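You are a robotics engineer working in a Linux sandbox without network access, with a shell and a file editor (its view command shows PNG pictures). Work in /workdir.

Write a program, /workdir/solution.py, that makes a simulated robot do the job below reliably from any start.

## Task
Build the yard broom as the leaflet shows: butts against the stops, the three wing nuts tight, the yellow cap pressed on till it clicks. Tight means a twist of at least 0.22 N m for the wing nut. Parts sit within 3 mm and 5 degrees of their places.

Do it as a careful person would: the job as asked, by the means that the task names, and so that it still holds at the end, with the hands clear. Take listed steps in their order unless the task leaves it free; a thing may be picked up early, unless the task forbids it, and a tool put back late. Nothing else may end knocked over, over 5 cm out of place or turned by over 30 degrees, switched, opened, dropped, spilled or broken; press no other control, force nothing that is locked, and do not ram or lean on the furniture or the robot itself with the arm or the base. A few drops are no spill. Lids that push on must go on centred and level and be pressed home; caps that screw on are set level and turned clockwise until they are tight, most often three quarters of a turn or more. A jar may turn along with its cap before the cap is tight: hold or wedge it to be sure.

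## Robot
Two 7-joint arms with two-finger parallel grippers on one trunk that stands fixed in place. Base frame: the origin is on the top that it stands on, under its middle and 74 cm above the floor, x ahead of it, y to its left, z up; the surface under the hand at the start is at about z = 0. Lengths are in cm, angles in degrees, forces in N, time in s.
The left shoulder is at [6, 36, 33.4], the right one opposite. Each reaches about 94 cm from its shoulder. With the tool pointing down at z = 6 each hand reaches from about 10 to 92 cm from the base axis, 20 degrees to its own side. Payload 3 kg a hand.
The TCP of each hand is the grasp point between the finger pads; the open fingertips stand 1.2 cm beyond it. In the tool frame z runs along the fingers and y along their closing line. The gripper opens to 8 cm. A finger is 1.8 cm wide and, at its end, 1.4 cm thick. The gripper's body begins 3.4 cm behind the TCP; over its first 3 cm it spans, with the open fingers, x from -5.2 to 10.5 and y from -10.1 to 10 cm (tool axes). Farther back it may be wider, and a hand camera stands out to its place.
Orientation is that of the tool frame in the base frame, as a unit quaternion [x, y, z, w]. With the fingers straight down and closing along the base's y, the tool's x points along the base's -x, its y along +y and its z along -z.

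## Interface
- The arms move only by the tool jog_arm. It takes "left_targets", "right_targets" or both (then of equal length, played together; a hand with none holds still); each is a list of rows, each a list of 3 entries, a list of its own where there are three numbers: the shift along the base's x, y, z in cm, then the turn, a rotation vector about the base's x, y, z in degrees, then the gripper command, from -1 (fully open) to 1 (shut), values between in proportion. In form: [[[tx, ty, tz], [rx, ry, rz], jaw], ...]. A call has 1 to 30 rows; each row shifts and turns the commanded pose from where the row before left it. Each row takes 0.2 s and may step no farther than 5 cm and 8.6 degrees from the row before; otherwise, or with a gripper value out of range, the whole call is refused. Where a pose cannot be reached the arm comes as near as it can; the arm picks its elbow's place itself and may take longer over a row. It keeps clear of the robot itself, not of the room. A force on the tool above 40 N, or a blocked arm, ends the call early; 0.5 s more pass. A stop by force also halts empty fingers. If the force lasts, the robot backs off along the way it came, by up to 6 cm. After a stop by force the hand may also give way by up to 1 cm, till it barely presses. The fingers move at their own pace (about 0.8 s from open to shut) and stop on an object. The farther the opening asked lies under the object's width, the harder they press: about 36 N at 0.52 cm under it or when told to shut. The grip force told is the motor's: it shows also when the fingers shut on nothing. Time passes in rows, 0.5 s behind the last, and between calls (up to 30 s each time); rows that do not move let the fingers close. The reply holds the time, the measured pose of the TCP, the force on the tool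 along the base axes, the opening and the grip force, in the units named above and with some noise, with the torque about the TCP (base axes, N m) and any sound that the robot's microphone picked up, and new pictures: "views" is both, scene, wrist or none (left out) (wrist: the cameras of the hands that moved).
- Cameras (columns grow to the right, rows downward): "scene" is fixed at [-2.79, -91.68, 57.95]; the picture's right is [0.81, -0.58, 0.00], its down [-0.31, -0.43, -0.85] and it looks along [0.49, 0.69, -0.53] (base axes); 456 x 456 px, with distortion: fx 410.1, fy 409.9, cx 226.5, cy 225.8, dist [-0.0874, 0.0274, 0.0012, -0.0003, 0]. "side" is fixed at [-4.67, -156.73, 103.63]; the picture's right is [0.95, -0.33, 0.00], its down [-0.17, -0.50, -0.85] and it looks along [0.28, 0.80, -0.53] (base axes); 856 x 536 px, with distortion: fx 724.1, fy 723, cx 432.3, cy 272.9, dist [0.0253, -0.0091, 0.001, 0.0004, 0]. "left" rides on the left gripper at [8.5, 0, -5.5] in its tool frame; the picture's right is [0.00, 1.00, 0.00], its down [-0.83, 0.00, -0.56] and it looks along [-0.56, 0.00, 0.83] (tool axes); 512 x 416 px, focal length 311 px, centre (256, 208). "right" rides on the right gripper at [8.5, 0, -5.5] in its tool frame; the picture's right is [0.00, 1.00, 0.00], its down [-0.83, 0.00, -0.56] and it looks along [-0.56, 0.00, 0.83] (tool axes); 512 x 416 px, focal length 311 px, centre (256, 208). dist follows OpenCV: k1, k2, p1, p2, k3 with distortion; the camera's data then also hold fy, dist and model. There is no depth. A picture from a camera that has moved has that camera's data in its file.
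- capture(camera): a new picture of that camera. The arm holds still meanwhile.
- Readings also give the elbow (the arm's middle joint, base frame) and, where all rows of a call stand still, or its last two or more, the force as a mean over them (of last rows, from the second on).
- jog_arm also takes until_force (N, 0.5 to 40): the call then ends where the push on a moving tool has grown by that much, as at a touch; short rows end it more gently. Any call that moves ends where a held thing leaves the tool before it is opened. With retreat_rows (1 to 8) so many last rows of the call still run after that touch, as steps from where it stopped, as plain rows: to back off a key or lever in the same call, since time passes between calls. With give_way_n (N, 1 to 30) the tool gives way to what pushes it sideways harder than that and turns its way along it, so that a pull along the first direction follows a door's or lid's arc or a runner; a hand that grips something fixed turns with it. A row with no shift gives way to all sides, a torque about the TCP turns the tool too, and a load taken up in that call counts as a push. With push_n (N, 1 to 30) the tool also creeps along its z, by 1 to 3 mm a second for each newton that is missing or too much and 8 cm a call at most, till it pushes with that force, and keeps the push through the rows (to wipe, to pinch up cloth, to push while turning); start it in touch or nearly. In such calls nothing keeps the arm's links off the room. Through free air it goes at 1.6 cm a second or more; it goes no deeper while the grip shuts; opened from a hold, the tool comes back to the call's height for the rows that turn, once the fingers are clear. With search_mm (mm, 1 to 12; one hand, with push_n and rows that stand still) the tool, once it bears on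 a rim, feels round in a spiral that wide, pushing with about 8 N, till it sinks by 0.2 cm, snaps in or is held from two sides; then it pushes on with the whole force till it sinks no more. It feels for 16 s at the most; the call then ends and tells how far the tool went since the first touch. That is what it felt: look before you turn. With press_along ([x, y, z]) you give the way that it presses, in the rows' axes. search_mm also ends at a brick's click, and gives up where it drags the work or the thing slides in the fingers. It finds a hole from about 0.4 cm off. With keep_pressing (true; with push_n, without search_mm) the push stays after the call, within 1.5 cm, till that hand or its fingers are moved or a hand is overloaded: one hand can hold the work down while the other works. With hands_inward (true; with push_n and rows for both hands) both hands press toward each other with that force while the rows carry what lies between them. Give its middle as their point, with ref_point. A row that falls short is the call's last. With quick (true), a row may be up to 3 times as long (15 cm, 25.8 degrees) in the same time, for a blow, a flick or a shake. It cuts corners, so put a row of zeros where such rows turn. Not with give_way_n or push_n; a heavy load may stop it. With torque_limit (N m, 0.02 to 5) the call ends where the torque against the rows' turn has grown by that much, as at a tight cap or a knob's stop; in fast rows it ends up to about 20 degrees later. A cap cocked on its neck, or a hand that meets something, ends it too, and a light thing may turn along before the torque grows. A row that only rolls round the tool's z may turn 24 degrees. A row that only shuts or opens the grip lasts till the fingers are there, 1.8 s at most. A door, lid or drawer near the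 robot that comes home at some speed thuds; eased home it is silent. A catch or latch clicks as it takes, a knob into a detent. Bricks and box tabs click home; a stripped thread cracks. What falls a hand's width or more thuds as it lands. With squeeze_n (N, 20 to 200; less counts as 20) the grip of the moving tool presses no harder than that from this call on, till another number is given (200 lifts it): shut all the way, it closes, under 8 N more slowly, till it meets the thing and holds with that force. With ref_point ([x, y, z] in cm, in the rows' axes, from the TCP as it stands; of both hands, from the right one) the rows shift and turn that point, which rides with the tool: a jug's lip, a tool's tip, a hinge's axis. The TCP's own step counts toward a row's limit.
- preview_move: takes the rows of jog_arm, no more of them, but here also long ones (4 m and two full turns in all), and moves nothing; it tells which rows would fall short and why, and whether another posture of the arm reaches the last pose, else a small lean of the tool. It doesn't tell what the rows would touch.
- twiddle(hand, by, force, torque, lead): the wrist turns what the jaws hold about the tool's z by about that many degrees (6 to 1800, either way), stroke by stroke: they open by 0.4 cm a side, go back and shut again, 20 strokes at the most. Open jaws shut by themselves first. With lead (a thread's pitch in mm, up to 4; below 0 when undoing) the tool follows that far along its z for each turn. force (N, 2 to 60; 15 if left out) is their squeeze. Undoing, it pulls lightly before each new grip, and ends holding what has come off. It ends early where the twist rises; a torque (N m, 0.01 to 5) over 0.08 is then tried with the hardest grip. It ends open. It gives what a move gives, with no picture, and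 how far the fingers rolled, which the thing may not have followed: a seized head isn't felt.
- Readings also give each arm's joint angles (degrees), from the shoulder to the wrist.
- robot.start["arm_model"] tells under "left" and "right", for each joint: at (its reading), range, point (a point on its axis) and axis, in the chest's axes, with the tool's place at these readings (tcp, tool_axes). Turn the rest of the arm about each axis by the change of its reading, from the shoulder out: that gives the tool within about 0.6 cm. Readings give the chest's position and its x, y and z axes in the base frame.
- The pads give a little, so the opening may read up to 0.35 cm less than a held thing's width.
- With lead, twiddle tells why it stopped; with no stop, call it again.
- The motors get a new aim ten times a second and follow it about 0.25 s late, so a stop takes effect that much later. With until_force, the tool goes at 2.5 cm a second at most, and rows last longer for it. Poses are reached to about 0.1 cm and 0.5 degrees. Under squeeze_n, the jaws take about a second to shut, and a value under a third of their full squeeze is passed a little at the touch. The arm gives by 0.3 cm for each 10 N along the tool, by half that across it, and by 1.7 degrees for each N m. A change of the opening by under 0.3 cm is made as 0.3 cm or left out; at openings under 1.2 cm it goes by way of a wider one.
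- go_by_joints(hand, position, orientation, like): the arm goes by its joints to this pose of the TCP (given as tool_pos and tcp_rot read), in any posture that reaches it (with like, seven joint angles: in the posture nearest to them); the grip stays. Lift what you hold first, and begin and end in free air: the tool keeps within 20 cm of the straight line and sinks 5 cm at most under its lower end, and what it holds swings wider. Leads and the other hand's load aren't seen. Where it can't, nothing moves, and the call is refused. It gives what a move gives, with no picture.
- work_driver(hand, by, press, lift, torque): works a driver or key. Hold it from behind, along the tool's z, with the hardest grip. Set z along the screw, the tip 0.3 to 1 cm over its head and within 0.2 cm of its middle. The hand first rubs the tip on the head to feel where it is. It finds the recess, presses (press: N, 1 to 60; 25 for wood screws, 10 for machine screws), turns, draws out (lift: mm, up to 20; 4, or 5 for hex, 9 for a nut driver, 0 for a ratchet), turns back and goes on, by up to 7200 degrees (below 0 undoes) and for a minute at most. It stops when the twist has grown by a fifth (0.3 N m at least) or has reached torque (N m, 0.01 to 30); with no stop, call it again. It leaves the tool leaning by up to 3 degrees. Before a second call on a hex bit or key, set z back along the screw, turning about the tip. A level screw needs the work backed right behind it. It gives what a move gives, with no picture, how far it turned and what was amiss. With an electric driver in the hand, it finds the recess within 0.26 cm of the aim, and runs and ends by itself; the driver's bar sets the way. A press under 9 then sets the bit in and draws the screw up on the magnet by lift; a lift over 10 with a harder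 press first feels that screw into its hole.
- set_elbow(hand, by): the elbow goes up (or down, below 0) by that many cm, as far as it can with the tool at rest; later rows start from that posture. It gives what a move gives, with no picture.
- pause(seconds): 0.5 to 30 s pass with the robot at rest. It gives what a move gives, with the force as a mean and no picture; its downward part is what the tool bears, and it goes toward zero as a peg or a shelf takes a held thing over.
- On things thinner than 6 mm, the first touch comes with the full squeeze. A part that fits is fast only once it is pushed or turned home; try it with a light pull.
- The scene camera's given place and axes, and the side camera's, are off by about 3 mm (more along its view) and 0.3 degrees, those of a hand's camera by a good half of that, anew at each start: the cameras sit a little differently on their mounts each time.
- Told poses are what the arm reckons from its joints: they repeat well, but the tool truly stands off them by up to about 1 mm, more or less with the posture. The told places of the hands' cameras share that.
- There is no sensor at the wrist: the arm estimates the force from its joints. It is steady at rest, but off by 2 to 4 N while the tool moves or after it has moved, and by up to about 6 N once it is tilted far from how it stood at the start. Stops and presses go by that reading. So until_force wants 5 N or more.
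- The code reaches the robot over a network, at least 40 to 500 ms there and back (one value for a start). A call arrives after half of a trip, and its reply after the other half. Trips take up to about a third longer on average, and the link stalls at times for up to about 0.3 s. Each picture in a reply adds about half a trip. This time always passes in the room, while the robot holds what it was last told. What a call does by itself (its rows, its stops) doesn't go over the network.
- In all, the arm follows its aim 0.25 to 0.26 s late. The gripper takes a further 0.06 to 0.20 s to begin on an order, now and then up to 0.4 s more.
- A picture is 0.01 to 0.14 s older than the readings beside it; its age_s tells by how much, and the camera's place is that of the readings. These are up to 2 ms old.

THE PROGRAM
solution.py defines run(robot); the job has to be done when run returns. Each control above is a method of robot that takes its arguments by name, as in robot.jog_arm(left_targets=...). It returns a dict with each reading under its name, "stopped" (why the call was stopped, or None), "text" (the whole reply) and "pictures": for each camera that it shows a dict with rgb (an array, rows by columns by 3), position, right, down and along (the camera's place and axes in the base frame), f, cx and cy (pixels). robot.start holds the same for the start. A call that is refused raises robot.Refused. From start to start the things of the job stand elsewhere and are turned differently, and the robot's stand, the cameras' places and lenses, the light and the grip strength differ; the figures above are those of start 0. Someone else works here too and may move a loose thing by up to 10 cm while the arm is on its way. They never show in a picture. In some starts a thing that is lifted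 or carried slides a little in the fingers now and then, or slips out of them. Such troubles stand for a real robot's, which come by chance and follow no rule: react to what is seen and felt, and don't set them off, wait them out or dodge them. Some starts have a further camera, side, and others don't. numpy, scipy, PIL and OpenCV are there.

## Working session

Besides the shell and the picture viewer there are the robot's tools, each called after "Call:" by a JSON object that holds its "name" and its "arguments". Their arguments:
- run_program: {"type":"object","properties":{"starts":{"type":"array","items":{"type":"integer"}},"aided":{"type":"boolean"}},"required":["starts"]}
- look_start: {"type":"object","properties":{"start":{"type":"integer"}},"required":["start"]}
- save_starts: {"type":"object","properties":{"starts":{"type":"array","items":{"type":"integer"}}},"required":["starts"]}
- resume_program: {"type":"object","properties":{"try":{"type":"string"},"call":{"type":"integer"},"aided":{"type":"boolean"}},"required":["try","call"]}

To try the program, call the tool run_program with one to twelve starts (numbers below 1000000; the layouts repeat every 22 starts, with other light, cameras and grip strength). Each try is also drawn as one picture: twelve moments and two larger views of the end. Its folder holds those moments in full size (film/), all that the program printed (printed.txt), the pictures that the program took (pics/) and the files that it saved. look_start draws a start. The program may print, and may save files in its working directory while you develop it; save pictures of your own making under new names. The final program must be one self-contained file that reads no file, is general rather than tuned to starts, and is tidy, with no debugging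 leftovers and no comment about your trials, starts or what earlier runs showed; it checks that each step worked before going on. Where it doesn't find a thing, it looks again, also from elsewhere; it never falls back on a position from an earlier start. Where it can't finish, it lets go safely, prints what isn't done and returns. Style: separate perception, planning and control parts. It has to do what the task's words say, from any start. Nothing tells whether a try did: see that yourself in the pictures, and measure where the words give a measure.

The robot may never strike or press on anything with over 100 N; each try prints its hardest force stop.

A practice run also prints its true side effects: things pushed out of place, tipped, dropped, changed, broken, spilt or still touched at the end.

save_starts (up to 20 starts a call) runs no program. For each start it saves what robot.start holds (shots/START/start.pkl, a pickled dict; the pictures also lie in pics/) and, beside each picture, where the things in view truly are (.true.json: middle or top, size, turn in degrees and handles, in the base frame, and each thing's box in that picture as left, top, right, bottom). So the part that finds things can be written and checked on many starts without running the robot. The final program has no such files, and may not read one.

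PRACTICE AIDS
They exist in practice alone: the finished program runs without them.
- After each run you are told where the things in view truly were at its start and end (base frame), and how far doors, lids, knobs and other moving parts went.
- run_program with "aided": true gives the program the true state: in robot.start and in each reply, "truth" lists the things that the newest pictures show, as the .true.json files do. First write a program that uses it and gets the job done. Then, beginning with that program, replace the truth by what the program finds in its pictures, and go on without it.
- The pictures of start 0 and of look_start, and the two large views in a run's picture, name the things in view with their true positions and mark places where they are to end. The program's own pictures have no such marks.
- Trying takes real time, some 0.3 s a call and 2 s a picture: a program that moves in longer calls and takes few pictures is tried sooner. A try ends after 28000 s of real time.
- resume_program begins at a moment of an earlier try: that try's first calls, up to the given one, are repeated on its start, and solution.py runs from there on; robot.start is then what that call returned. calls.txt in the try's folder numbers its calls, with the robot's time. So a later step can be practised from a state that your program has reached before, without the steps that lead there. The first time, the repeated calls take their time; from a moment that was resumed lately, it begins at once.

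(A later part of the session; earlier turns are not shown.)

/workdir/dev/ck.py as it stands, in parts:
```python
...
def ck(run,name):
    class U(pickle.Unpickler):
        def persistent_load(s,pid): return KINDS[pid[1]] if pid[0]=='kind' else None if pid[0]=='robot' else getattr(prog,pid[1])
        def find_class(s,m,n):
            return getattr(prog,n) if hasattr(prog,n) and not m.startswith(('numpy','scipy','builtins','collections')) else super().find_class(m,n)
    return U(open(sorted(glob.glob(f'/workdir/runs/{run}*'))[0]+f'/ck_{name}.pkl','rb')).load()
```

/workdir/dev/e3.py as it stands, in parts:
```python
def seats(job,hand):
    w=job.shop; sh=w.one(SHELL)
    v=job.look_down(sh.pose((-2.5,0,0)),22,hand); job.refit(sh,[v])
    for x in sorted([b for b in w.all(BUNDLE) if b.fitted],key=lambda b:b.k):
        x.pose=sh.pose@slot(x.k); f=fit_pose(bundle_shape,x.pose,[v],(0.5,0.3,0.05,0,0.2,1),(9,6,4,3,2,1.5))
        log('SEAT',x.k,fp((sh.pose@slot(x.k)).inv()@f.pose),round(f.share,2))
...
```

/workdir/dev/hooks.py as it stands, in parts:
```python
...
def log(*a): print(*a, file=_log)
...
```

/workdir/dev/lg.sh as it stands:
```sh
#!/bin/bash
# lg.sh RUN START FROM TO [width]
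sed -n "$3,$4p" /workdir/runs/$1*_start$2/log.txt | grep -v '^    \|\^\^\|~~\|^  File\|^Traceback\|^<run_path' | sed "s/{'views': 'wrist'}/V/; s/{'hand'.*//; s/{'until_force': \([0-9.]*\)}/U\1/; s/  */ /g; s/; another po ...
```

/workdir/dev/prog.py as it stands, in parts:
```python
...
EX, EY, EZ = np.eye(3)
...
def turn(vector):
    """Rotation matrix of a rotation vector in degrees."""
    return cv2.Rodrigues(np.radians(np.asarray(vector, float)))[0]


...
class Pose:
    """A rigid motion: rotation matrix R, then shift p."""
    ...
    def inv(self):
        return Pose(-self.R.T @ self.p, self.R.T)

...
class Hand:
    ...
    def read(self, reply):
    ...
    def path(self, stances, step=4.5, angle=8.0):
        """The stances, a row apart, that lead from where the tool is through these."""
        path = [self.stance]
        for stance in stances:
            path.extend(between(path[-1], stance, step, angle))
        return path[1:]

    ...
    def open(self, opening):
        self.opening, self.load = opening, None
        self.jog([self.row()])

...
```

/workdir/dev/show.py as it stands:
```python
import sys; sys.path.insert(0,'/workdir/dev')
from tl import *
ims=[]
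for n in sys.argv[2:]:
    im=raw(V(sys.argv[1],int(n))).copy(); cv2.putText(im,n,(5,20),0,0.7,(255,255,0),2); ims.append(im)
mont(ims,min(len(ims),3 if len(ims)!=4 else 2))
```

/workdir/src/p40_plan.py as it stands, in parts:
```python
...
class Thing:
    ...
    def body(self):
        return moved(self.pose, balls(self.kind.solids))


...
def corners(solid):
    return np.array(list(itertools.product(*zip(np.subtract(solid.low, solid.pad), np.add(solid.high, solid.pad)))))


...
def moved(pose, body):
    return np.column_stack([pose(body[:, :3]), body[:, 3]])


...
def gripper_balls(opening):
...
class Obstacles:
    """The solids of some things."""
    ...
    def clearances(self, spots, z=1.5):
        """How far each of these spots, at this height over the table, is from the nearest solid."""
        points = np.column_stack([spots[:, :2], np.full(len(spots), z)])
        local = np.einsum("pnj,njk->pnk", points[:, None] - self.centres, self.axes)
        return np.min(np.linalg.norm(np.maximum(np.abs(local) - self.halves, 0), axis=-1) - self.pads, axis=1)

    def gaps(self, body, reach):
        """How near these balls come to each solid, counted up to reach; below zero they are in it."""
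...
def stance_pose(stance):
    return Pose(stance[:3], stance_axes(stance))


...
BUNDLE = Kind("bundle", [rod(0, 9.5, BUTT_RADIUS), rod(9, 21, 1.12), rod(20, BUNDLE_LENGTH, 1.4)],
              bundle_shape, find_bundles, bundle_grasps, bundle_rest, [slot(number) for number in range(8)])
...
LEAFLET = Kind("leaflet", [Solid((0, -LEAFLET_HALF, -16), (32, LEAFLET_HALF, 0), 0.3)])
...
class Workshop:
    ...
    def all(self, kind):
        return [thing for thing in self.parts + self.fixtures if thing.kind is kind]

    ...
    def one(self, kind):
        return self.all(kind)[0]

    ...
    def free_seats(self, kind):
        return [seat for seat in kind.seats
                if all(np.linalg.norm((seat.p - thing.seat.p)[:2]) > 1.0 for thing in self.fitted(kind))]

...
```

```bash
cd /workdir && bash dev/lg.sh 042 53 975 1125 150 | grep -v "go_by\|^ROLL" | sed 's/ Mz[^ ]*//; s/ e-\?[0-9]*//' | awk 'NR<=34 || !/^ #/' | cut -c1-170 | head -64; grep -n "site\b" runs/042_start53/log.txt | head -3
```

```text
 #639 998.1 L5 [29.11 10.52 6.71] [-3.4 0.3 -0.1] F[1.3 0. 6.9] w1.3
 #640 999.6 L5 [29.07 10.49 6.51] [-3.3 -0. 0. ] F[1.5 1.5 7. ] w1.33
 #641 1001.2 L5 [28.93 10.56 6.43] [-3.4 -0.2 0.1] F[1.1 1. 4.8] w1.33
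 #642 1002.8 L5 [29.01 10.51 6.45] [-2.9 -0.2 0.1] F[-1.2 1. 4. ] w1.33
 #643 1004.6 L12 [29.06 10.51 6.17] [-2.9 -0.2 0.1] F[1.5 1.2 0.2] w1.33 U7.0 stopped in row 6 (left hand): the force on the tool changed b
 #644 1005.9 L6 [29. 10.52 6.05] [-2.9 -0.2 0.1] F[1.7 0. 1.7] w1.33 U7.0 stopped in row 3 (left hand): the force on the tool changed by as
 #645 1006.9 L2 [29. 10.52 6.05] [-2.9 -0.2 0.1] F[1. 0.6 4.6] w1.33 {'push_n': 5}
depth -0.14322159064421403
 #646 1007.6 L1 [29.02 10.54 7.42] [-2.9 -0.2 0.1] F[ 1.8 -0.8 1. ] w1.33
 #648 1009.1 L4 [34.94 10.11 10.83] [-3.6 -0. 0. ] F[0.9 0.8 0.4] w1.33
 #649 1009.9 L1 [34.91 10.11 10.81] [-3.6 -0. 0. ] F[1. 0.8 0.4] w1.33 V
refit cover (38.98,15.24,2.80 y93.5 t0.0,0.0) -> (38.97,15.27,2.85 y93.5 t1.1,-0.2) 0.98 1.0
stud [-0.2 0.03 0.1 ] 1.0 1.0
 #650 1011.2 L3 [28.96 10.52 7.24] [-3.4 -0.1 -0. ] F[ 1.2 -0.7 1.3] w1.33
 #651 1012.0 L1 [28.98 10.54 7.25] [-3.4 -0.2 -0. ] F[ 1.2 -0.7 1.2] w1.33 V
in hand wing nut [ 0.49 0. -0.05] [-0.01 -0.3 0.14] 0.49 0.35
 #652 1013.7 L5 [29.62 10.45 6.42] [-2.9 -0.2 -0. ] F[0.1 0.2 0.8] w1.33
 #653 1015.3 L5 [29.46 10.5 6.35] [-3.4 -0.8 -0.3] F[ 0.9 1.1 -2.1] w1.33
 #654 1016.9 L5 [29.5 10.47 6.46] [-3.4 -0.1 -0. ] F[ 0.9 -0.8 2. ] w1.33
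 #655 1019.3 L13 [29.5 10.44 6. ] [-3.4 -0.2 -0. ] F[ 1.1 -1. 0.4] w1.33 U7.0 stopped in row 9 (left hand): the force on the tool changed b
 #656 1020.6 L6 [29.51 10.43 5.98] [-3.4 -0.2 -0. ] F[1.7 0.3 0.6] w1.33 U7.0 stopped in row 4 (left hand): the force on the tool changed b
 #657 1025.0 L2 [29.82 10.49 5.32] [-3.4 -0.2 -0. ] F[1.9 0.9 2.7] w1.33 {'push_n': 5, 'search_mm': 3} stopped in row 2 (left hand): it san
depth -0.7980949634916641
nut starts at 3.998585538361788
 #658 1028.0 L12 [29.82 10.41 5.26] [178.1 -0.1 0.3] F[ 2. -1.8 4.8] w1.33 {'push_n': 5}
 #659 1031.2 L9 [29.88 10.54 5.15] [-1.5 -0.1 -0.1] F[ 1. -0.3 0. ] w4.62
 #660 1032.0 L1 [28.82 10.43 5.12] [-1.9 0.1 -0.1] F[ 5.2 -0.8 0. ] w4.59
 #661 1033.6 L5 [28.69 10.61 5.05] [-1.5 0.1 -0.1] F[ 2.8 -0.7 1.8] w4.62
 #662 1035.1 L5 [28.78 10.57 5.08] [-1.5 -0.3 0.2] F[1.1 0. 0.5] w4.62
 #663 1036.3 L1 [28.78 10.57 5.03] [-1.5 -0.3 0.2] F[ 2.2 -0.6 0.1] w0.0
TROUBLE the fingers missed the wing nut on its stud
== checkpoint p18 at call 663
cpu 79
 #664 1037.1 L1 [28.78 10.57 5.03] [-1.5 -0.3 0.2] F[ 2.2 -0.6 0.1] w0.0
speck [30.58 8.16 3.7 ] [('(31.50,8.33,2.50 y112.1 t0.0,0.0)', np.float64(0.17)), ('(31.65,9.09,3.40 y133.2 t0.0,0.0)', np.float64(0.16))]
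speck [32.58 8.36 3.7 ] [('(33.83,9.38,2.50 y112.0 t0.0,0.0)', np.float64(0.16)), ('(32.83,9.65,4.10 y27.3 t-0.0,90.0)', np.float64(0.13))]
speck [28.38 8.16 3.7 ] [('(28.64,8.12,0.70 y163.8 t-0.0,90.0)', np.float64(0.22)), ('(30.10,8.43,3.20 y-135.9 t-0.0,90.0)', np.float64(0.17)), ('(27.
speck [25.98 9.76 1. ] [('(26.61,10.53,0.00 y134.2 t0.0,0.0)', np.float64(0.57)), ('(26.36,10.22,3.40 y127.3 t0.0,0.0)', np.float64(0.71))]
found wing nut (26.36,10.22,3.40 y127.3 t0.0,0.0)
NEXT wing nut left IN [ 50.64 30.63 2.14 -176.2 -0. 0. ] [ 28.62 10.72 4.85 -86.51 -0. 0. ] (28.62,10.72,3.50 y93.5 t0.0,0.0)
refit wing nut (50.64,30.63,0.79 y3.8 t0.0,0.0) -> (50.51,30.62,0.79 y4.2 t0.0,0.0) 0.55 0.69
width 1.36xpected 1.4
refit cover (38.97,15.27,2.80 y93.5 t0.0,0.0) -> (39.78,14.50,2.66 y97.0 t0.2,-0.1) 0.31 0.33
TROUBLE the cover is not where it was
refit wing nut (50.51,30.62,0.79 y4.2 t0.0,0.0) -> (50.47,30.54,0.79 y4.1 t0.0,0.0) 0.67 0.48
refit cover (28.47,21.57,2.80 y114.5 t0.0,0.0) -> (27.86,21.00,3.00 y130.4 t0.7,-0.2) 0.95 0.94
NEXT wing nut right aside [ 26.36 10.22 4.75 127.26 -0. 0. ] [ 22. 2. 1.43 127.26 -0. 0. ] (22.00,2.00,0.08 y127.3 t0.0,0.0)
refit wing nut (26.36,10.22,3.40 y127.3 t0.0,0.0) -> (26.14,10.42,2.50 y127.3 t0.0,0.0) 0.59 0.65
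TROUBLE the fingers met something over the wing nut
96:site (39.00,16.00,0.00 y94.0 t0.0,0.0) -4.6 -1.0
122:site (39.00,18.00,0.00 y82.0 t0.0,0.0) -2.5 0.5
148:site (35.00,16.00,0.00 y86.0 t0.0,0.0) -2.4 0.6
```

```bash
cd /workdir && bash dev/lg.sh 042 53 955 976 150 | grep -v "go_by\|^ROLL" | sed 's/ Mz[^ ]*//; s/ e-\?[0-9]* / /' | cut -c1-140; bash dev/lg.sh 042 53 1006 1075 150 | grep -v "go_by\|^ROLL\|^speck" | sed 's/ Mz[^ ]*//; s/ e-\?[0-9]* / /' | cut -c1-110 | head -14;  ls runs/042_start53/v06[2-9]*.pkl runs/042_start53/v070*.pkl| sed 's#runs/042_start53/##g' | tr '\n' ' '
```

```text
== checkpoint p17 at call 624
cpu 76
NEXT wing nut left IN [ 50.91 26.15 2.14 -176.02 -0. 0. ] [ 28.55 10.67 4.85 -176.37 -0. 0. ] (28.55,10.67,3.50 y-176.4 t0.0,0.0)
 #627 978.1 L10 [45. 25.61 9.21] [-176.1 0.2 -0.2] F[0.1 0.2 0.8] w2.76 e-0
 #628 978.9 L1 [44.98 25.6 9.2 ] [-176. 0.2 -0.2] F[0.1 0.2 0.8] w2.76 V
refit wing nut (50.91,26.15,0.79 y-176.0 t0.0,0.0) -> (50.90,26.13,0.79 y-176.2 t0.0,0.0) 0.59 0.53
 #629 981.5 L3 [50.99 25.95 5.19] [-176.1 0. 0.1] F[ 1.8 0. -0.2] w2.76 e-1
 #630 983.1 L5 [50.89 25.97 5.08] [-176.1 -0.1 0.1] F[ 1.3 0.1 -0.5] w2.76 e-1
 #631 985.5 L9 [50.91 26.06 2.17] [-176.1 -0.1 0.1] F[ 0.4 -0.6 0.9] w2.76 U8.0
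 #632 986.6 L1 [50.91 26.06 2.17] [-176.1 -0.1 0.1] F[ 0.5 -0.6 1. ] w1.33 e-1
width 1.33 expected 1.4
 #633 988.0 L4 [50.79 26.01 9.2 ] [-176.1 -0.1 0. ] F[-0.7 1.1 -0.5] w1.3 e-0
 #635 993.5 L24 [35.05 10.19 10.67] [-3.7 0. -0.1] F[ 1.4 0.9 -1. ] w1.3 e-0
 #636 994.3 L1 [35.06 10.21 10.66] [-3.6 0. -0.1] F[ 1.8 1.2 -0.4] w1.3 V
refit cover (38.89,15.24,2.80 y93.6 t0.0,0.0) -> (38.98,15.24,2.88 y93.5 t1.1,-0.3) 0.99 1.0
stud [-0.19 0.03 0.12] 1.0 1.0
 #637 995.6 L3 [28.45 10.53 7.16] [-3.4 -0.2 0.2] F[2.4 0.6 0.4] w1.3 e-0
 #638 996.3 L1 [28.47 10.54 7.17] [-3.4 -0.2 0.2] F[2.6 0.5 0.5] w1.3 V
in hand wing nut [ 0.54 0.01 -0.01] [-0.01 -0.11 -0.1 ] 0.76 0.38
 #639 998.1 L5 [29.11 10.52 6.71] [-3.4 0.3 -0.1] F[1.3 0. 6.9] w1.3 e-0
 #640 999.6 L5 [29.07 10.49 6.51] [-3.3 -0. 0. ] F[1.5 1.5 7. ] w1.33 e-0
== checkpoint p18 at call 663
cpu 79
 #664 1037.1 L1 [28.78 10.57 5.03] [-1.5 -0.3 0.2] F[ 2.2 -0.6 0.1] w0.0 e0
 #665 1038.1 L1 [28.78 10.57 5.03] [-1.5 -0.3 0.2] F[ 2.2 -0.6 0.1] w1.21 e0
 #666 1039.4 L4 [28.83 10.6 12.05] [-1.5 -0.3 0.2] F[ 1.5 -1. -1. ] w1.21 e-0
 #667 1040.2 R1 [ 26.52 -60.6 42.05] [-50.1 -0. 0.1] F[1. 1. 0.] w3.35 e-2
 #668 1041.2 R1 [ 26.52 -60.6 42.05] [-50.1 -0. 0.1] F[0.9 1. 0.1] w4.53 e-2
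 #670 1045.2 L16 [26.48 60.32 42.06] [50.4 -0. 0.3] F[ 1.6 -1. -0.3] w1.21 e21
 #673 1052.0 R19 [35.99 13.54 15.91] [ 30. -20.1 -0.2] F[1.3 2.1 1.9] w8.0 e-12
 #675 1054.7 R1 [35.96 13.57 15.91] [ 30. -20. -0.3] F[1.1 1.7 1.2] w8.0 V
 #677 1056.4 R4 [35.8 11.2 8.99] [ 30. -20. -0.3] F[0. 1.6 2.3] w8.0 e-2
 #678 1057.2 R1 [35.8 11.2 9. ] [ 30. -20. -0.3] F[0.2 1.6 2.3] w8.0 V
 #680 1061.0 R3 [37.88 11.43 8.95] [ 30.1 -20.3 0.2] F[ 0.1 -0.2 2.5] w8.0 e-2
 #681 1061.8 R1 [37.87 11.43 8.97] [ 30.2 -20.3 0.2] F[ 0.1 -0.3 2.5] w8.0 V
v0624.pkl v0628.pkl v0636.pkl v0638.pkl v0649.pkl v0651.pkl v0675.pkl v0678.pkl v0681.pkl v0684.pkl v0687.pkl v0695.pkl v0704.pkl 
```

```bash
cd /workdir && python3 dev/show.py 042_start53 636 638 651 675 687 704
```

```text
(no output)
```

View /workdir/tmp/m.png

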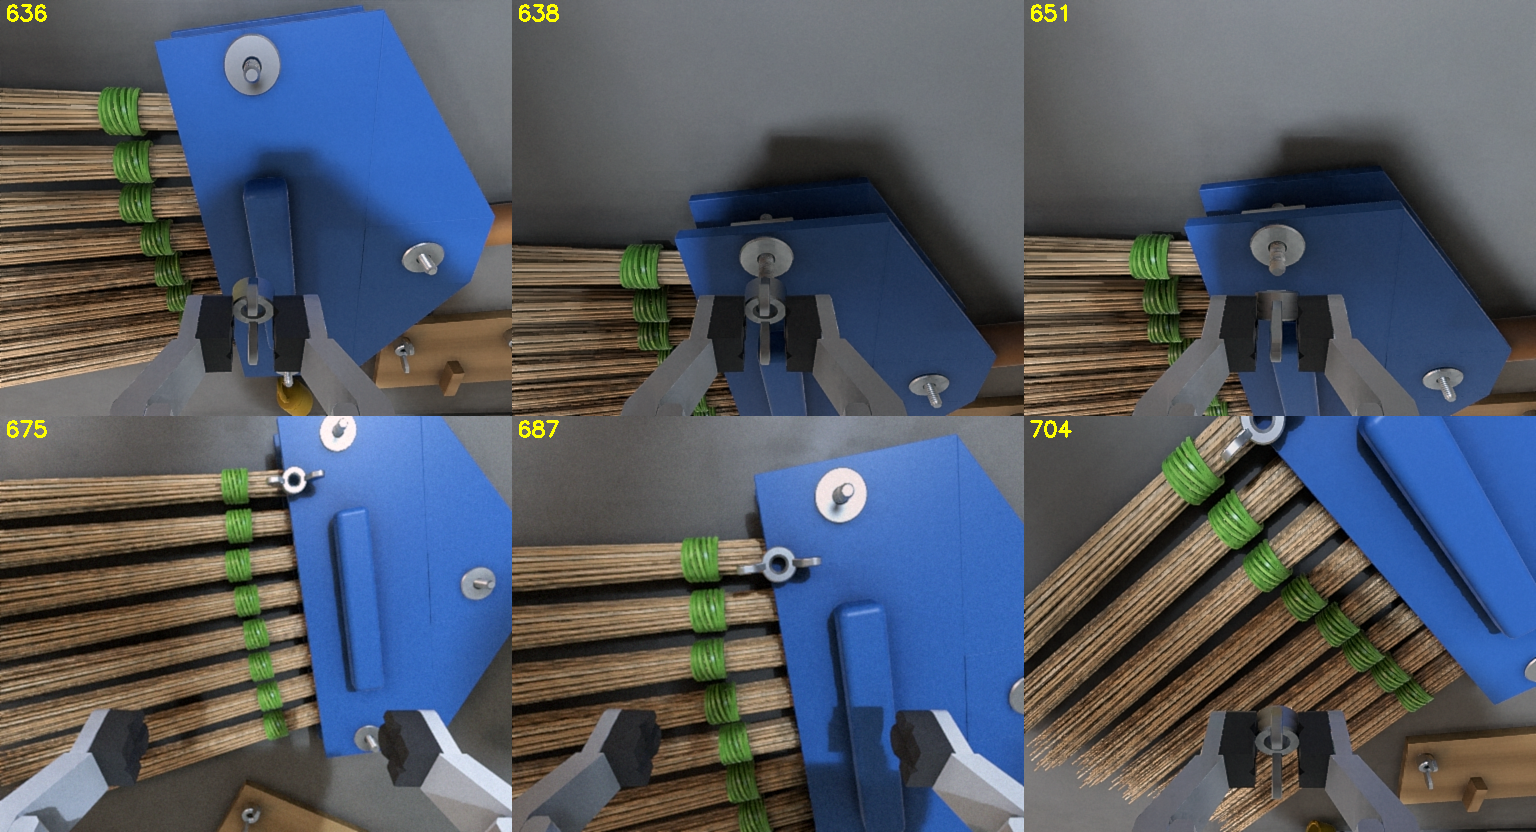

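```bash
cd /workdir && python3 - <<'E'
import re,glob,numpy as np,collections
cnt=collections.Counter()
for f in sorted(glob.glob('runs/03[3-9]_*/log.txt')+glob.glob('runs/04[02]_*/log.txt')):
    L=open(f).read().split('\n')
    for i,l in enumerate(L):
        m=re.match(r'in hand (.*?) \[(.*?)\] \[(.*?)\] (\S+) (\S+)',l)
        if not m: continue
        p=np.array(m[2].split(),float); r=np.array(m[3].split(),float); cnt[m[1]]+=1
        if np.linalg.norm(p)>0.3 or np.linalg.norm(r)>4:
            nxt=[x[:42] for x in L[i+1:i+40] if re.match('depth|TROUBLE|seated|SEATS|blocked|pushed|in hand',x)][:2]
            print(f[5:17],m[1],p,np.round(r),m[4],nxt)
print(cnt)
E
```

```text
033_start12/ bundle [-0.68  0.01  0.01] [-0. -0.  0.] 0.69 ['in hand bundle [-0.67 -0.   -0.01] [0.   0']
033_start12/ bundle [-0.67 -0.   -0.01] [0. 0. 0.] 0.65 []
033_start12/ bundle [-0.83 -0.    0.06] [ 0. -0. -0.] 0.71 ['in hand bundle [-0.88 -0.01  0.1 ] [ 0.   ']
033_start12/ bundle [-0.88 -0.01  0.1 ] [ 0. -0. -0.] 0.71 ['TROUBLE a bundle does not lie in its groov']
033_start2/l bundle [ 0.32 -0.02  0.03] [ 0. -0. -0.] 0.25 ['TROUBLE the bundle is not in the fingers a']
033_start2/l bundle [ 0.6   0.03 -0.01] [-0.  0.  0.] 0.6 []
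033_start2/l bundle [-0.35  0.   -0.14] [-0.  1.  0.] 0.62 []
033_start2/l clamp bar [-0.07  0.01  0.26] [-0.  5.  0.] 0.94 ['in hand clamp bar [-0.    0.    0.01] [ 0.', 'in hand clamp bar [-0.01 -0.    0.  ] [0.0']
033_start3/l bundle [-0.58  0.03  0.  ] [-0. -0.  0.] 0.73 ['in hand bundle [-0.61  0.04  0.03] [-0.01 ', 'in hand bundle [-0.59  0.03  0.04] [-0.01 ']
033_start3/l bundle [-0.61  0.04  0.03] [-0. -0.  0.] 0.75 ['in hand bundle [-0.59  0.03  0.04] [-0.01 ', 'in hand bundle [-0.6   0.02  0.05] [-0.01 ']
033_start3/l bundle [-0.59  0.03  0.04] [-0. -0.  0.] 0.65 ['in hand bundle [-0.6   0.02  0.05] [-0.01 ', 'in hand bundle [-0.6   0.03  0.05] [-0.01 ']
033_start3/l bundle [-0.6   0.02  0.05] [-0. -0.  0.] 0.75 ['in hand bundle [-0.6   0.03  0.05] [-0.01 ', 'in hand bundle [-0.6   0.01  0.04] [-0.   ']
033_start3/l bundle [-0.6   0.03  0.05] [-0. -0.  0.] 0.69 ['in hand bundle [-0.6   0.01  0.04] [-0.   ', 'in hand bundle [-0.61  0.01  0.06] [-0.01 ']
033_start3/l bundle [-0.6   0.01  0.04] [-0. -0.  0.] 0.65 ['in hand bundle [-0.61  0.01  0.06] [-0.01 ', 'in hand bundle [-0.59  0.01  0.04] [-0.   ']
033_start3/l bundle [-0.61  0.01  0.06] [-0. -0.  0.] 0.75 ['in hand bundle [-0.59  0.01  0.04] [-0.   ', 'in hand bundle [-0.65  0.    0.07] [-0.   ']
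033_start3/l bundle [-0.59  0.01  0.04] [-0. -0.  0.] 0.69 ['in hand bundle [-0.65  0.    0.07] [-0.   ', 'in hand bundle [-0.62 -0.01  0.06] [ 0.   ']
033_start3/l bundle [-0.65  0.    0.07] [-0. -0.  0.] 0.75 ['in hand bundle [-0.62 -0.01  0.06] [ 0.   ', 'in hand bundle [-0.56 -0.    0.06] [ 0.   ']
033_start3/l bundle [-0.62 -0.01  0.06] [ 0. -0. -0.] 0.73 ['in hand bundle [-0.56 -0.    0.06] [ 0.   ', 'in hand bundle [-0.59 -0.    0.09] [ 0.   ']
033_start3/l bundle [-0.56 -0.    0.06] [ 0. -0. -0.] 0.73 ['in hand bundle [-0.59 -0.    0.09] [ 0.   ', 'in hand bundle [-0.56 -0.01  0.03] [ 0.01 ']
033_start3/l bundle [-0.59 -0.    0.09] [ 0. -0.  0.] 0.75 ['in hand bundle [-0.56 -0.01  0.03] [ 0.01 ', 'in hand bundle [-0.55 -0.01  0.04] [ 0.   ']
033_start3/l bundle [-0.56 -0.01  0.03] [ 0. -0. -0.] 0.67 ['in hand bundle [-0.55 -0.01  0.04] [ 0.   ', 'in hand bundle [-0.57  0.03  0.01] [-0.01 ']
033_start3/l bundle [-0.55 -0.01  0.04] [ 0. -0. -0.] 0.69 ['in hand bundle [-0.57  0.03  0.01] [-0.01 ', 'in hand bundle [-0.58  0.02  0.01] [-0.01 ']
033_start3/l bundle [-0.57  0.03  0.01] [-0. -0.  0.] 0.69 ['in hand bundle [-0.58  0.02  0.01] [-0.01 ']
033_start3/l bundle [-0.58  0.02  0.01] [-0. -0.  0.] 0.71 []
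033_start3/l handle [-0.12 -0.01  0.1 ] [-5.  1. -0.] 0.81 ['in hand handle [ 0.01 -0.    0.02] [0.24 0', 'in hand handle [ 0.04 -0.01  0.03] [-0.36 ']
033_start7/l bundle [-0.52 -0.04 -0.06] [ 0.  0. -0.] 0.71 ['TROUBLE the left hand has no clear way']
033_start7/l bundle [-0.46  0.01 -0.08] [-0.  0.  0.] 0.67 ['TROUBLE the left arm was held up: stopped ']
036_start22/ bundle [-0.32  0.14 -0.04] [-0.  0.  1.] 0.58 ['SEATS [0.56, 0.79, 0.4, 0.44, 0.02]', 'in hand bundle [0.03 0.03 0.04] [-0.01 -0.']
036_start24/ handle [-0.07 -0.02  0.05] [-5.  1.  0.] 0.69 ['in hand handle [0.01 0.01 0.05] [-0.29  0.', 'in hand handle [0.03 0.   0.03] [-0.    0.']
036_start25/ bundle [ 0.36 -0.02  0.05] [ 0. -0. -0.] 0.65 ['in hand bundle [ 0.35 -0.02  0.06] [ 0.01 ', 'SEATS [0.03]']
036_start25/ bundle [ 0.35 -0.02  0.06] [ 0. -0. -0.] 0.62 ['SEATS [0.03]', 'in hand bundle [ 0.04 -0.    0.01] [ 0.   ']
036_start25/ clamp bar [0.01 0.01 0.32] [-0. -0. -0.] 0.87 ['in hand clamp bar [-0.   -0.    0.01] [0. ', 'in hand clamp bar [ 0.01  0.   -0.01] [0. ']
036_start26/ bundle [ 0.41 -0.04  0.03] [ 0. -0. -0.] 0.69 ['in hand bundle [ 0.41 -0.04  0.03] [ 0.01 ', 'SEATS [0.12]']
036_start26/ bundle [ 0.41 -0.04  0.03] [ 0. -0. -0.] 0.67 ['SEATS [0.12]', 'in hand bundle [0.11 0.02 0.  ] [-0.01 -0.']
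036_start26/ bundle [0.32 0.03 0.01] [-0. -0.  0.] 0.71 ['in hand bundle [0.32 0.02 0.  ] [-0.01 -0.', 'SEATS [0.13, 0.13, 0.33]']
036_start26/ bundle [0.32 0.02 0.  ] [-0. -0.  0.] 0.6 ['SEATS [0.13, 0.13, 0.33]', 'in hand bundle [ 0.05 -0.02  0.03] [ 0.01 ']
036_start26/ grip [ 0.18 -0.01 -0.24] [ 0.  0. -0.] 0.92 ['in hand grip [-0.02 -0.   -0.01] [-0.   -1', 'in hand grip [ 0.01  0.   -0.03] [ 0.   -0']
036_start27/ grip [ 0.24  0.01 -0.23] [-0. -0.  0.] 0.92 ['in hand grip [-0.03 -0.01  0.02] [-0.   -1', 'pushed 10 -0.19011408249458128 [-0.7 -0.3 ']
036_start32/ bundle [ 0.44  0.02 -0.01] [-0.  0.  0.] 0.35 ['SEATS [0.28, 0.73, 0.32, 0.41]', 'in hand bundle [ 0. -0.  0.] [-0. -0.  0.]']
036_start32/ bundle [ 0.3  -0.01 -0.29] [ 0.  1. -0.] 0.58 ['TROUBLE the right arm was held up: stopped']
036_start32/ bundle [-0.83 -0.   -0.3 ] [ 0.  1. -0.] 0.69 ['in hand bundle [-0.58 -0.   -0.29] [ 0.   ', 'SEATS [0.09, 3.36, 0.08, 1.18, 0.38]']
036_start32/ bundle [-0.58 -0.   -0.29] [ 0.  1. -0.] 0.6 ['SEATS [0.09, 3.36, 0.08, 1.18, 0.38]', 'in hand bundle [0.15 0.   0.03] [-0.   -0.']
036_start33/ bundle [0.22 0.07 0.21] [-0. -1.  1.] 0.46 ['SEATS [0.05, 0.43, 0.43, 0.47, 0.5, 0.42]']
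038_start10/ washer [ 0.54 -0.01 -0.  ] [ 0.  0. -0.] 0.43 ['in hand washer [ 0.05  0.01 -0.05] [-0.01 ', 'in hand washer [ 0.06  0.02 -0.05] [-0.01 ']
038_start10/ washer [ 0.39 -0.    0.01] [ 0.  0. -0.] 0.5 ['in hand washer [ 0.04  0.01 -0.03] [-0.02 ']
038_start2/l washer [ 0.43 -0.   -0.02] [ 0.  0. -0.] 0.5 ['in hand washer [ 0.07  0.01 -0.03] [-0.   ', 'in hand washer [ 0.11  0.01 -0.05] [-0.01 ']
038_start2/l washer [ 0.68 -0.   -0.01] [ 0. -0. -0.] 0.36 ['in hand washer [ 0.1   0.   -0.06] [ 0.01 ']
038_start7/l washer [ 0.39 -0.    0.02] [ 0. -0. -0.] 0.5 ['in hand washer [-0.01  0.01 -0.03] [-0.02 ', 'in hand washer [-0.04  0.01 -0.05] [-0.01 ']
039_start1/l washer [1.08 0.02 0.03] [-0. -0.  0.] 0.57 ['in hand washer [ 0.15  0.   -0.03] [-0.01 ', 'in hand washer [ 0.1   0.   -0.03] [-0.02 ']
039_start1/l washer [0.32 0.   0.01] [0. 0. 0.] 0.6 ['in hand washer [ 0.1  -0.   -0.03] [-0.   ']
039_start16/ washer [ 0.55 -0.01  0.01] [ 0. -0. -0.] 0.43 ['in hand washer [ 0.02 -0.   -0.02] [ 0.   ']
040_start34/ clamp bar [ 0.68  0.01 -0.17] [-0. -1.  0.] 0.96 ['in hand clamp bar [-0.   -0.   -0.01] [-0.', 'in hand clamp bar [-0.03 -0.   -0.01] [ 0.']
040_start37/ handle [0.04 0.03 0.05] [ 7.  0. -0.] 0.72 ['in hand handle [ 0.01 -0.   -0.03] [ 1.25 ', 'in hand handle [0.03 0.01 0.03] [-0.59  0.']
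040_start39/ bundle [ 0.36 -0.03  0.01] [ 0. -0. -0.] 0.6 ['in hand bundle [ 0.34 -0.02  0.02] [ 0.01 ', 'SEATS [0.28, 0.08, 0.43]']
040_start39/ bundle [ 0.34 -0.02  0.02] [ 0. -0. -0.] 0.67 ['SEATS [0.28, 0.08, 0.43]', 'in hand bundle [0.36 0.02 0.03] [-0.01 -0.']
040_start39/ bundle [0.36 0.02 0.03] [-0. -0.  0.] 0.62 ['in hand bundle [0.36 0.02 0.02] [-0.01 -0.', 'SEATS [0.29, 0.09, 0.05, 0.44]']
040_start39/ bundle [0.36 0.02 0.02] [-0. -0.  0.] 0.56 ['SEATS [0.29, 0.09, 0.05, 0.44]', 'in hand bundle [ 0.08 -0.01  0.07] [ 0.   ']
040_start41/ bundle [0.39 0.03 0.02] [-0. -0.  0.] 0.65 ['in hand bundle [0.38 0.03 0.03] [-0.01 -0.', 'SEATS [0.13]']
040_start41/ bundle [0.38 0.03 0.03] [-0. -0.  0.] 0.65 ['SEATS [0.13]', 'in hand bundle [0.39 0.02 0.05] [-0.01 -0.']
040_start41/ bundle [0.39 0.02 0.05] [-0. -0.  0.] 0.62 ['in hand bundle [0.39 0.01 0.04] [-0.   -0.', 'SEATS [0.12, 0.23]']
040_start41/ bundle [0.39 0.01 0.04] [-0. -0.  0.] 0.58 ['SEATS [0.12, 0.23]', 'in hand bundle [0.02 0.01 0.02] [-0.   -0.']
040_start41/ bundle [0.41 0.02 0.02] [-0. -0.  0.] 0.62 ['in hand bundle [0.42 0.01 0.01] [-0.   -0.', 'SEATS [0.12, 0.23, 0.28, 0.04]']
040_start41/ bundle [0.42 0.01 0.01] [-0. -0.  0.] 0.62 ['SEATS [0.12, 0.23, 0.28, 0.04]', 'in hand bundle [0.01 0.03 0.03] [-0.01 -0.']
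040_start41/ clamp bar [-0.03  0.   -0.16] [ 0.  5. -0.] 0.9 ['in hand clamp bar [0.02 0.   0.02] [-0.01 ', 'in hand clamp bar [-0.13 -0.   -0.04] [-0.']
040_start45/ handle [0.   0.03 0.1 ] [ 8.  0. -0.] 0.8 ['in hand handle [ 0.05 -0.    0.  ] [ 0.04 ', 'in hand handle [0.   0.   0.02] [-0.11  0.']
042_start46/ handle [-0.05  0.01  0.13] [ 5. -0.  0.] 0.66 ['in hand handle [-0.02  0.02  0.03] [ 1.37 ', 'in hand handle [ 0.05 -0.    0.01] [0.22 0']
042_start47/ bundle [ 0.31 -0.04  0.07] [ 0. -0. -0.] 0.65 ['in hand bundle [ 0.31 -0.04  0.07] [ 0.01 ', 'SEATS [0.08]']
042_start47/ bundle [ 0.31 -0.04  0.07] [ 0. -0. -0.] 0.65 ['SEATS [0.08]', 'in hand bundle [-0.01  0.02  0.05] [-0.01 ']
042_start53/ bundle [ 0.41 -0.01 -0.  ] [ 0.  0. -0.] 0.69 ['TROUBLE the bundle slipped out of the fing']
042_start53/ bundle [0.45 0.02 0.03] [-0. -0.  0.] 0.58 ['in hand bundle [0.47 0.02 0.02] [-0.01 -0.', 'SEATS [0.35, 0.48, 0.34, 0.02]']
042_start53/ bundle [0.47 0.02 0.02] [-0. -0.  0.] 0.65 ['SEATS [0.35, 0.48, 0.34, 0.02]', 'in hand bundle [ 0.05 -0.01  0.04] [ 0.01 ']
042_start53/ wing nut [ 0.54  0.01 -0.01] [-0. -0. -0.] 0.76 ['depth -0.14322159064421403', 'in hand wing nut [ 0.49  0.   -0.05] [-0.0']
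042_start53/ wing nut [ 0.49  0.   -0.05] [-0. -0.  0.] 0.49 ['depth -0.7980949634916641', 'TROUBLE the fingers missed the wing nut on']
Counter({'bundle': 642, 'washer': 116, 'clamp bar': 98, 'handle': 78, 'cover': 78, 'wing nut': 67, 'grip': 31, 'cap': 28})
```

```bash
cd /workdir && cat dev/ck.py | head -20; grep -n "LEAFLET" src/*.py | cut -c1-220; grep -n "^BUNDLE = " -A3 src/p40*.py; grep -n "stock leaflet\|stock wall" runs/042_start47/log.txt; python3 - <<'E'
import re,glob,numpy as np
v={'washer':[], 'wing nut':[]}
for f in glob.glob('runs/04[02]_*/log.txt'):
    for m in re.finditer(r'in hand (washer|wing nut) \[(.*?)\] \[(.*?)\] (\S+)',open(f).read()):
        v[m[1]].append((np.linalg.norm(np.array(m[2].split(),float)),np.linalg.norm(np.array(m[3].split(),float)),float(m[4])))
for k,a in v.items():
    a=np.array(a); print(k,len(a),np.round(np.sort(a[:,0])[-8:],2),np.round(np.sort(a[:,1])[-4:],1),np.sort(a[:,2])[:6])
E
```

```text
"""Load a checkpoint offline."""
import sys; sys.path.insert(0,'/workdir/dev')
from tl import *
import prog
prog.log=lambda *a:None; prog.fp=f
KINDS={k.name:k for k in vars(prog).values() if isinstance(k,Kind)}
def ck(run,name):
    class U(pickle.Unpickler):
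        def persistent_load(s,pid): return KINDS[pid[1]] if pid[0]=='kind' else None if pid[0]=='robot' else getattr(prog,pid[1])
        def find_class(s,m,n):
            return getattr(prog,n) if hasattr(prog,n) and not m.startswith(('numpy','scipy','builtins','collections')) else super().find_class(m,n)
    return U(open(sorted(glob.glob(f'/workdir/runs/{run}*'))[0]+f'/ck_{name}.pkl','rb')).load()
src/p10_shapes.py:31:LEAFLET_HALF, LEAFLET_LEAN = 21.0, 58.0
src/p10_shapes.py:200:    foot, up = LEAFLET_HALF * EY, 12.0 * (turn(-LEAFLET_LEAN * EY) @ EX)
src/p40_plan.py:434:LEAFLET = Kind("leaflet", [Solid((0, -LEAFLET_HALF, -16), (32, LEAFLET_HALF, 0), 0.3)])
src/p40_plan.py:500:        self.fixtures[4:] = [Thing(TRAY, tray), Thing(LEAFLET, leaflet @ Pose(R=turn(-LEAFLET_LEAN * EY))),
src/p40_plan.py:612:        leaflet = self.one(LEAFLET)
src/p40_plan.py:614:        known = Obstacles([t for t in self.parts + self.fixtures if not t.lost and t.kind not in (TRAY, LEAFLET)])
src/p40_plan.py:615:        return (known.clearances(points) > 0.7) & ((local[:, 0] < -0.5) | (np.abs(local[:, 1]) > LEAFLET_HALF + 2))
414:BUNDLE = Kind("bundle", [rod(0, 9.5, BUTT_RADIUS), rod(9, 21, 1.12), rod(20, BUNDLE_LENGTH, 1.4)],
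415-              bundle_shape, find_bundles, bundle_grasps, bundle_rest, [slot(number) for number in range(8)])
416-BAR = Kind("clamp bar", [Solid((-1.3, -11.8, -BAR_THICK), (1.3, 11.8, 0))], bar_shape, find_bars, bar_grasps,
417-           rests_level(BAR_THICK), [Pose.flat(KNOB_X, 0, 2.7, yaw) for yaw in (0, 180)])
70:stock wall (87.50,0.00,0.00 y0.0 t0.0,0.0)
72:stock leaflet (66.17,22.83,0.00 y2.7 t58.0,0.0)
73:stock wall (0.00,82.56,0.00 y90.0 t0.0,0.0)
washer 50 [0.13 0.13 0.13 0.13 0.13 0.14 0.15 0.16] [2.2 2.2 2.3 3.7] [0.75 0.78 0.78 0.78 0.78 0.78]
wing nut 59 [0.12 0.12 0.14 0.15 0.2  0.27 0.49 0.54] [1.2 1.3 1.5 1.9] [0.49 0.59 0.6  0.62 0.63 0.65]
```

```bash
cd /workdir && cat > tmp/c1.py <<'E'
import sys; sys.path.insert(0,'/workdir/dev')
from ck import *
j=ck('042_start54','p8'); w=j.shop
print(f(w.site))
for s in BUNDLE.seats[:2]+BUNDLE.seats[-2:]: print(f(w.site@s))
for b in w.all(BUNDLE): print(f(b.pose),bool(b.seat),b.lost)
p=Pose((28.27,-9.21,1.58),turn(-89.2*EZ)@turn(1.0*EY))
for s in w.free_seats(BUNDLE):
    pts=corners(BUNDLE.solids[0]._replace(pad=0.0)); print(np.round(((w.site@s).inv()(p(pts))-pts)[[0,-1]],2).tolist())
j=ck('042_start47','p17'); w=j.shop
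st=np.array([63.58,45.99,11.99,63.4,-20,0]); t=stance_pose(st); body=moved(t,gripper_balls(8.0))
for th in w.fixtures+w.parts:
    c=(Obstacles([th]).clearances(body[:,:3])-body[:,3]).min()
    if c<6: print(th.kind.name,f(th.pose),round(c,2))
E
python3 tmp/c1.py; grep -n "^def gripper_balls" -B1 -A22 src/p40_plan.py; grep -n "    def allows" -A14 src/p40_plan.py
```

```text
(36.05,-7.96,0.00 y97.9 t0.0,0.0)
(28.41,-8.84,1.50 y-90.4 t0.0,0.0)
(30.61,-8.81,1.50 y-88.0 t0.0,0.0)
(41.51,-7.30,1.50 y-76.2 t0.0,0.0)
(43.64,-6.73,1.50 y-73.8 t0.0,0.0)
(35.01,-8.48,1.50 y-83.3 t0.0,0.0) True False
(21.93,-13.20,0.90 y-93.0 t1.0,-0.0) False False
(37.19,-8.17,1.50 y-80.9 t0.0,0.0) True False
(39.36,-7.78,1.50 y-78.5 t0.0,0.0) True False
(47.86,48.23,0.90 y-179.5 t1.0,0.0) False False
(30.61,-8.81,1.50 y-88.0 t0.0,0.0) True True
(28.41,-8.84,1.50 y-90.4 t0.0,0.0) True True
(32.81,-8.69,1.50 y-85.6 t0.0,0.0) True False
[[-1.33, -13.43, 0.07], [-1.54, -15.33, -0.08]]
[[-1.93, -15.59, 0.07], [-2.23, -17.83, -0.08]]
tray (49.90,37.60,-0.00 y7.2 t0.0,0.0) 1.38
leaflet (66.17,22.83,0.00 y2.7 t58.0,0.0) -1.8
74-@functools.lru_cache(maxsize=None)
75:def gripper_balls(opening):
76-    inner = opening / 2
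77-    fingers = [Solid((-0.9, min(side * a, side * b), z0), (0.9, max(side * a, side * b), z1)) for side in (1, -1)
78-               for a, b, z0, z1 in ((inner, inner + 1.4, -0.6, FINGERTIP), (inner + 0.3, inner + 2.3, -3.4, -1.8))]
79-    housing = [Solid((-1.6, -8.6, -8.9), (1.6, 8.6, -4.9), 1.5), Solid((-5.2, -1.8, -8.5), (-5.2, 1.8, -4.5)),
80-               Solid((9.23, 0, -6.58), (9.23, 0, -6.58), 1.85), Solid((4, 0, -9), (8, 0, -9), 1.2),
81-               Solid((0, 0, -22), (0, 0, -14), 6.0)]
82-    return np.vstack([balls(fingers, 1.0), balls(housing, 2.0)])
83-
84-
85-def gap_between(body, other):
86-    """The least distance between two sets of balls."""
87-    a, b = body.reshape(-1, 1, 4), other.reshape(1, -1, 4)
88-    return np.min(np.linalg.norm(a[..., :3] - b[..., :3], axis=-1) - a[..., 3] - b[..., 3])
89-
90-
91-class Obstacles:
92-    """The solids of some things."""
93-
94-    def __init__(self, things):
95-        pairs = [(thing, solid) for thing in things for solid in thing.kind.solids]
96-        self.things = [thing for thing, _ in pairs]
97-        self.axes = np.array([thing.pose.R for thing in self.things]).reshape(-1, 3, 3)
720:    def allows(self, arm, tool, opening, obstacles, peek=0.0):
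721-        """Whether the arm can come down to this tool pose from above."""
722-        if tool.R[2, 2] > -0.3 or np.linalg.norm((tool.p - arm.shoulder)[:2]) > 90:
723-            return False
724-        stance, hand = arm.stance(tool), gripper_balls(round(opening, 1))
725-        body, above = moved(tool, hand), [backed(stance, HOVER), backed(stance, HOVER, peek)]
726-        way = np.array([stance, raised(stance, LIFT), *above])
727-        return (lowest(body) > -0.05 and arm.ease(way) > 0 and not obstacles.near(body, 0.1)
728-                and not any(other is arm and np.all(np.abs(stance - failed) < (2, 2, 10, 12, 5, 5)) for other, failed in self.refused)
729-                and not obstacles.arm_gaps(arm, way).any() and arm.passes(way, self.barriers[arm], self.caution)
730-                and not any(obstacles.near(moved(stance_pose(up), hand), 0.9) for up in above))
731-
732-    def picks(self, thing, pose, exact=False, without=(), also=(), under=np.inf):
733-        """The arms and grasps, under a cost, by which a thing at this pose can be taken, were some things gone or others there."""
734-        obstacles = self.obstacles(thing, *without, also=also)
```

```bash
cd /workdir && grep -n "    def routes" -A62 src/p40_plan.py
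```

```text
925:    def routes(self, arm, start, goal, opening, load, obstacles, barrier):
926-        """Ways from one stance to another, clear of the obstacles and the other arm: up, across, by a hub if need be, down.
927-
928-        A way may come as near to a thing as its ends do. A tool that leans far may be righted before it rises.
929-        """
930-        bodies = ([] if load is None else [load]) + [gripper_balls(round(opening, 1))]
931-        first_gap, last_gap = (gap_between(arm.bulk(end), barrier) - 0.3 for end in (start, goal))
932-        leeway = min(CAUTION, first_gap, max(last_gap, DARING - 1.0))
933-        margins = [np.minimum(obstacles.gaps(moved(stance_pose(start), body), 0.9),
934-                              np.maximum(obstacles.gaps(moved(stance_pose(goal), body), 0.9), 0.1)) - 0.1 for body in bodies]
935-        floors = [min(lowest(moved(stance_pose(start), body)) - 0.1, 0.5) for body in bodies]
936-        arm_margins = obstacles.arm_gaps(arm, start) * 1.1
937-
938-        def clear(stances):
939-            stances = np.vstack([between(a, b, 2.5, 6.0) for a, b in zip([start, *stances], stances)])
940-            if (arm.ease(stances) < min(0.0, arm.ease(start) - 1.0) or not arm.passes(stances, barrier, leeway)
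941-                    or np.any(obstacles.arm_gaps(arm, stances) < arm_margins)):
942-                return False
943-            axes = stance_axes(stances)
944-            for body, margin, floor in zip(bodies, margins, floors):
945-                points = (body[:, :3] @ axes.transpose(0, 2, 1) + stances[:, None, :3]).reshape(-1, 3)
946-                swept = np.column_stack([points, np.tile(body[:, 3], len(stances))])
947-                if (lowest(swept) < floor or np.any(obstacles.gaps(swept, 0.9) < margin)
948-                        or body is load and gap_between(swept, barrier[:len(arm.HAND_BULK)]) < 2.0):
949-                    return False
950-            return True
951-
952-        first, last = (end * (1, 1, 1, 1, 0, 0) for end in (start, goal))
953-        crossings = [[start, goal], [start, first, last, goal]]
954-        for x, y in itertools.product(range(30, 62, 6), range(-48, 84, 8)):
955-            turns = [np.array([x, y, 0, yaw, 0, 0]) for yaw in (start[3], (start[3] + goal[3]) / 2, goal[3])]
956-            crossings += [[start, turns[1], goal], [start, *turns[::2], goal], [start, first, *turns[::2], last, goal]]
957-        choices = [(rise + 3 * len(way) + np.linalg.norm(np.diff(np.array(way)[:, :2], axis=0), axis=1).sum(), rise, way)
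958-                   for way in crossings for rise in (0, 3, 7, 12, 20, 30)]
959-        for _, rise, way in sorted(choices, key=lambda choice: choice[0])[:400]:
960-            way = np.array(way)
961-            way[:, 2] = np.maximum(way[:, 2], min(start[2], goal[2]) + rise)
962-            righted = [[first, way[0] * (1, 1, 1, 1, 0, 0), *way[1:]]] * int(abs(start[4]) > 25)
963-            yield from ([*stances, goal] for stances in filter(clear, [way, *righted]))
964-
965-    def lookouts(self):
966-        """Spots from over which the whole of the work's part of the table can be seen."""
967-        first, last = self.one(OTHER_WORK).pose.p[1] + 12, self.all(WALL)[-1].pose.p[1] - 18
968-        return np.array(list(itertools.product((30, 54), np.linspace(first, last, 5))))
969-
970-    def viewpoints(self, arm, eye, near):
971-        """Stances that put the hand camera at this place, looking down; those like a given stance first."""
972-        tools = [tool_pose(eye, near[3] + yaw, -20) @ Pose(-CAMERA_MOUNT.p) for yaw in range(0, 360, 20)]
973-        stances = [arm.stance(tool) for tool in tools if self.allows(arm, tool, 8.0, self.obstacles())]
974-        return sorted(stances, key=lambda s: abs(s[3] - near[3]) / 30 - min(arm.ease(s), 4.0))
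```

```bash
cd /workdir && grep -n "^class Obstacles" -A52 src/p40_plan.py; cat > tmp/c1.py <<'E'
import sys; sys.path.insert(0,'/workdir/dev')
from ck import *
j=ck('042_start47','p17'); w=j.shop; ob=Obstacles([w.one(LEAFLET)])
a=np.array([51.16,29.58,8.96,30,-20,0]); b=np.array([63.58,45.99,11.99,63.4,-20,0])
for s in (0,.2,.4,.6,.8,1,1.2,1.4,1.6):
    st=a+(b-a)*s; body=moved(stance_pose(st),gripper_balls(8.0)); c=ob.clearances(body[:,:3])-body[:,3]
    print(s,np.round(st),c.min().round(2),np.round(gripper_balls(8.0)[c.argmin()],1),ob.gaps(body,0.9))
E
python3 tmp/c1.py; sed -n 1803,1804p runs/042_start47/log.txt | cut -c1-200
```

```text
91:class Obstacles:
92-    """The solids of some things."""
93-
94-    def __init__(self, things):
95-        pairs = [(thing, solid) for thing in things for solid in thing.kind.solids]
96-        self.things = [thing for thing, _ in pairs]
97-        self.axes = np.array([thing.pose.R for thing in self.things]).reshape(-1, 3, 3)
98-        self.centres = np.array([t.pose(np.add(s.low, s.high) / 2) for t, s in pairs]).reshape(-1, 3)
99-        self.halves = np.array([np.subtract(s.high, s.low) / 2 for _, s in pairs]).reshape(-1, 3)
100-        self.pads = np.array([solid.pad for _, solid in pairs])
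101-        self.spans = np.einsum("nij,nj->ni", np.abs(self.axes), self.halves) + self.pads[:, None]
102-
103-    def clearances(self, spots, z=1.5):
104-        """How far each of these spots, at this height over the table, is from the nearest solid."""
105-        points = np.column_stack([spots[:, :2], np.full(len(spots), z)])
106-        local = np.einsum("pnj,njk->pnk", points[:, None] - self.centres, self.axes)
107-        return np.min(np.linalg.norm(np.maximum(np.abs(local) - self.halves, 0), axis=-1) - self.pads, axis=1)
108-
109-    def gaps(self, body, reach):
110-        """How near these balls come to each solid, counted up to reach; below zero they are in it."""
111-        span = body[:, 3].max() + reach
112-        low, high = body[:, :3].min(0) - span, body[:, :3].max(0) + span
113-        gaps = np.full(len(self.things), float(reach))
114-        for n in np.flatnonzero(np.all((self.centres + self.spans > low) & (self.centres - self.spans < high), 1)):
115-            beyond = np.abs((body[:, :3] - self.centres[n]) @ self.axes[n]) - self.halves[n]
116-            outside = np.maximum(beyond, 0)
117-            distances = np.sqrt(np.einsum("ij,ij->i", outside, outside))
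118-            if not distances.all():
119-                distances += np.minimum(beyond.max(1), 0)
120-            gaps[n] = min(np.min(distances - body[:, 3]) - self.pads[n], reach)
121-        return gaps
122-
123-    def near(self, body, margin):
124-        """The things that come nearer to these balls than the margin."""
125-        return list(dict.fromkeys(self.things[n] for n in np.flatnonzero(self.gaps(body, margin) < margin)))
126-
127-    def arm_gaps(self, arm, stances):
128-        """How deep an arm's links go into each solid. The robot keeps clear of itself."""
129-        return self.gaps(arm.links(stances), 0.0) * [thing.kind not in (ARM_BASE, POLE) for thing in self.things]
130-
131-    def pin(self, body):
132-        """Whether anything lies on top of these balls."""
133-        return np.any(self.gaps(body + (0, 0, 1.2, 0), 0.0) < self.gaps(body, 0.0) - 0.5)
134-
135-
136-def stance_axes(stances):
137-    return Rotation.from_euler("ZYX", stances[..., 3:] * (1, -1, 1), degrees=True).as_matrix() * (-1, 1, -1)
138-
139-
140-def stance_pose(stance):
141-    return Pose(stance[:3], stance_axes(stance))
142-
143-
0 [ 51.  30.   9.  30. -20.   0.] 1.83 [  0.   0. -22.   6.] [0.9]
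0.2 [ 54.  33.  10.  37. -20.   0.] -0.31 [  0.   0. -22.   6.] [0.9]
0.4 [ 56.  36.  10.  43. -20.   0.] -2.31 [  0.   0. -22.   6.] [0.9]
0.6 [ 59.  39.  11.  50. -20.   0.] -3.65 [  0.   0. -22.   6.] [0.9]
0.8 [ 61.  43.  11.  57. -20.   0.] -2.77 [  0.   0. -14.   6.] [0.9]
1 [ 64.  46.  12.  63. -20.   0.] -1.8 [ 0.  -8.6 -4.9  1.5] [0.444]
1.2 [ 66.  49.  13.  70. -20.   0.] -0.23 [ 9.2  0.  -6.6  1.8] [0.9]
1.4 [ 69.  53.  13.  77. -20.   0.] 0.25 [ 9.2  0.  -6.6  1.8] [0.9]
1.6 [ 71.  56.  14.  83. -20.   0.] 3.25 [ 9.2  0.  -6.6  1.8] [0.9]
speck [46.06 26.43  1.  ] [('(46.65,26.57,1.85 y88.7 t-0.0,61.0)', np.float64(0.29)), ('(47.32,26.64,0.00 y138.1 t0.0,0.0)', np.float64(0.21))]
  #1645 3358.5 L8 [63.58 45.99 11.99] [ 63.4 -20.    0. ] F[-1.4  2.4 -1. ] Mz0.17 w8.0 e-1  stopped in row 8 (left hand): the force on the tool passed its limit at 40 N (the readings are from after t
```

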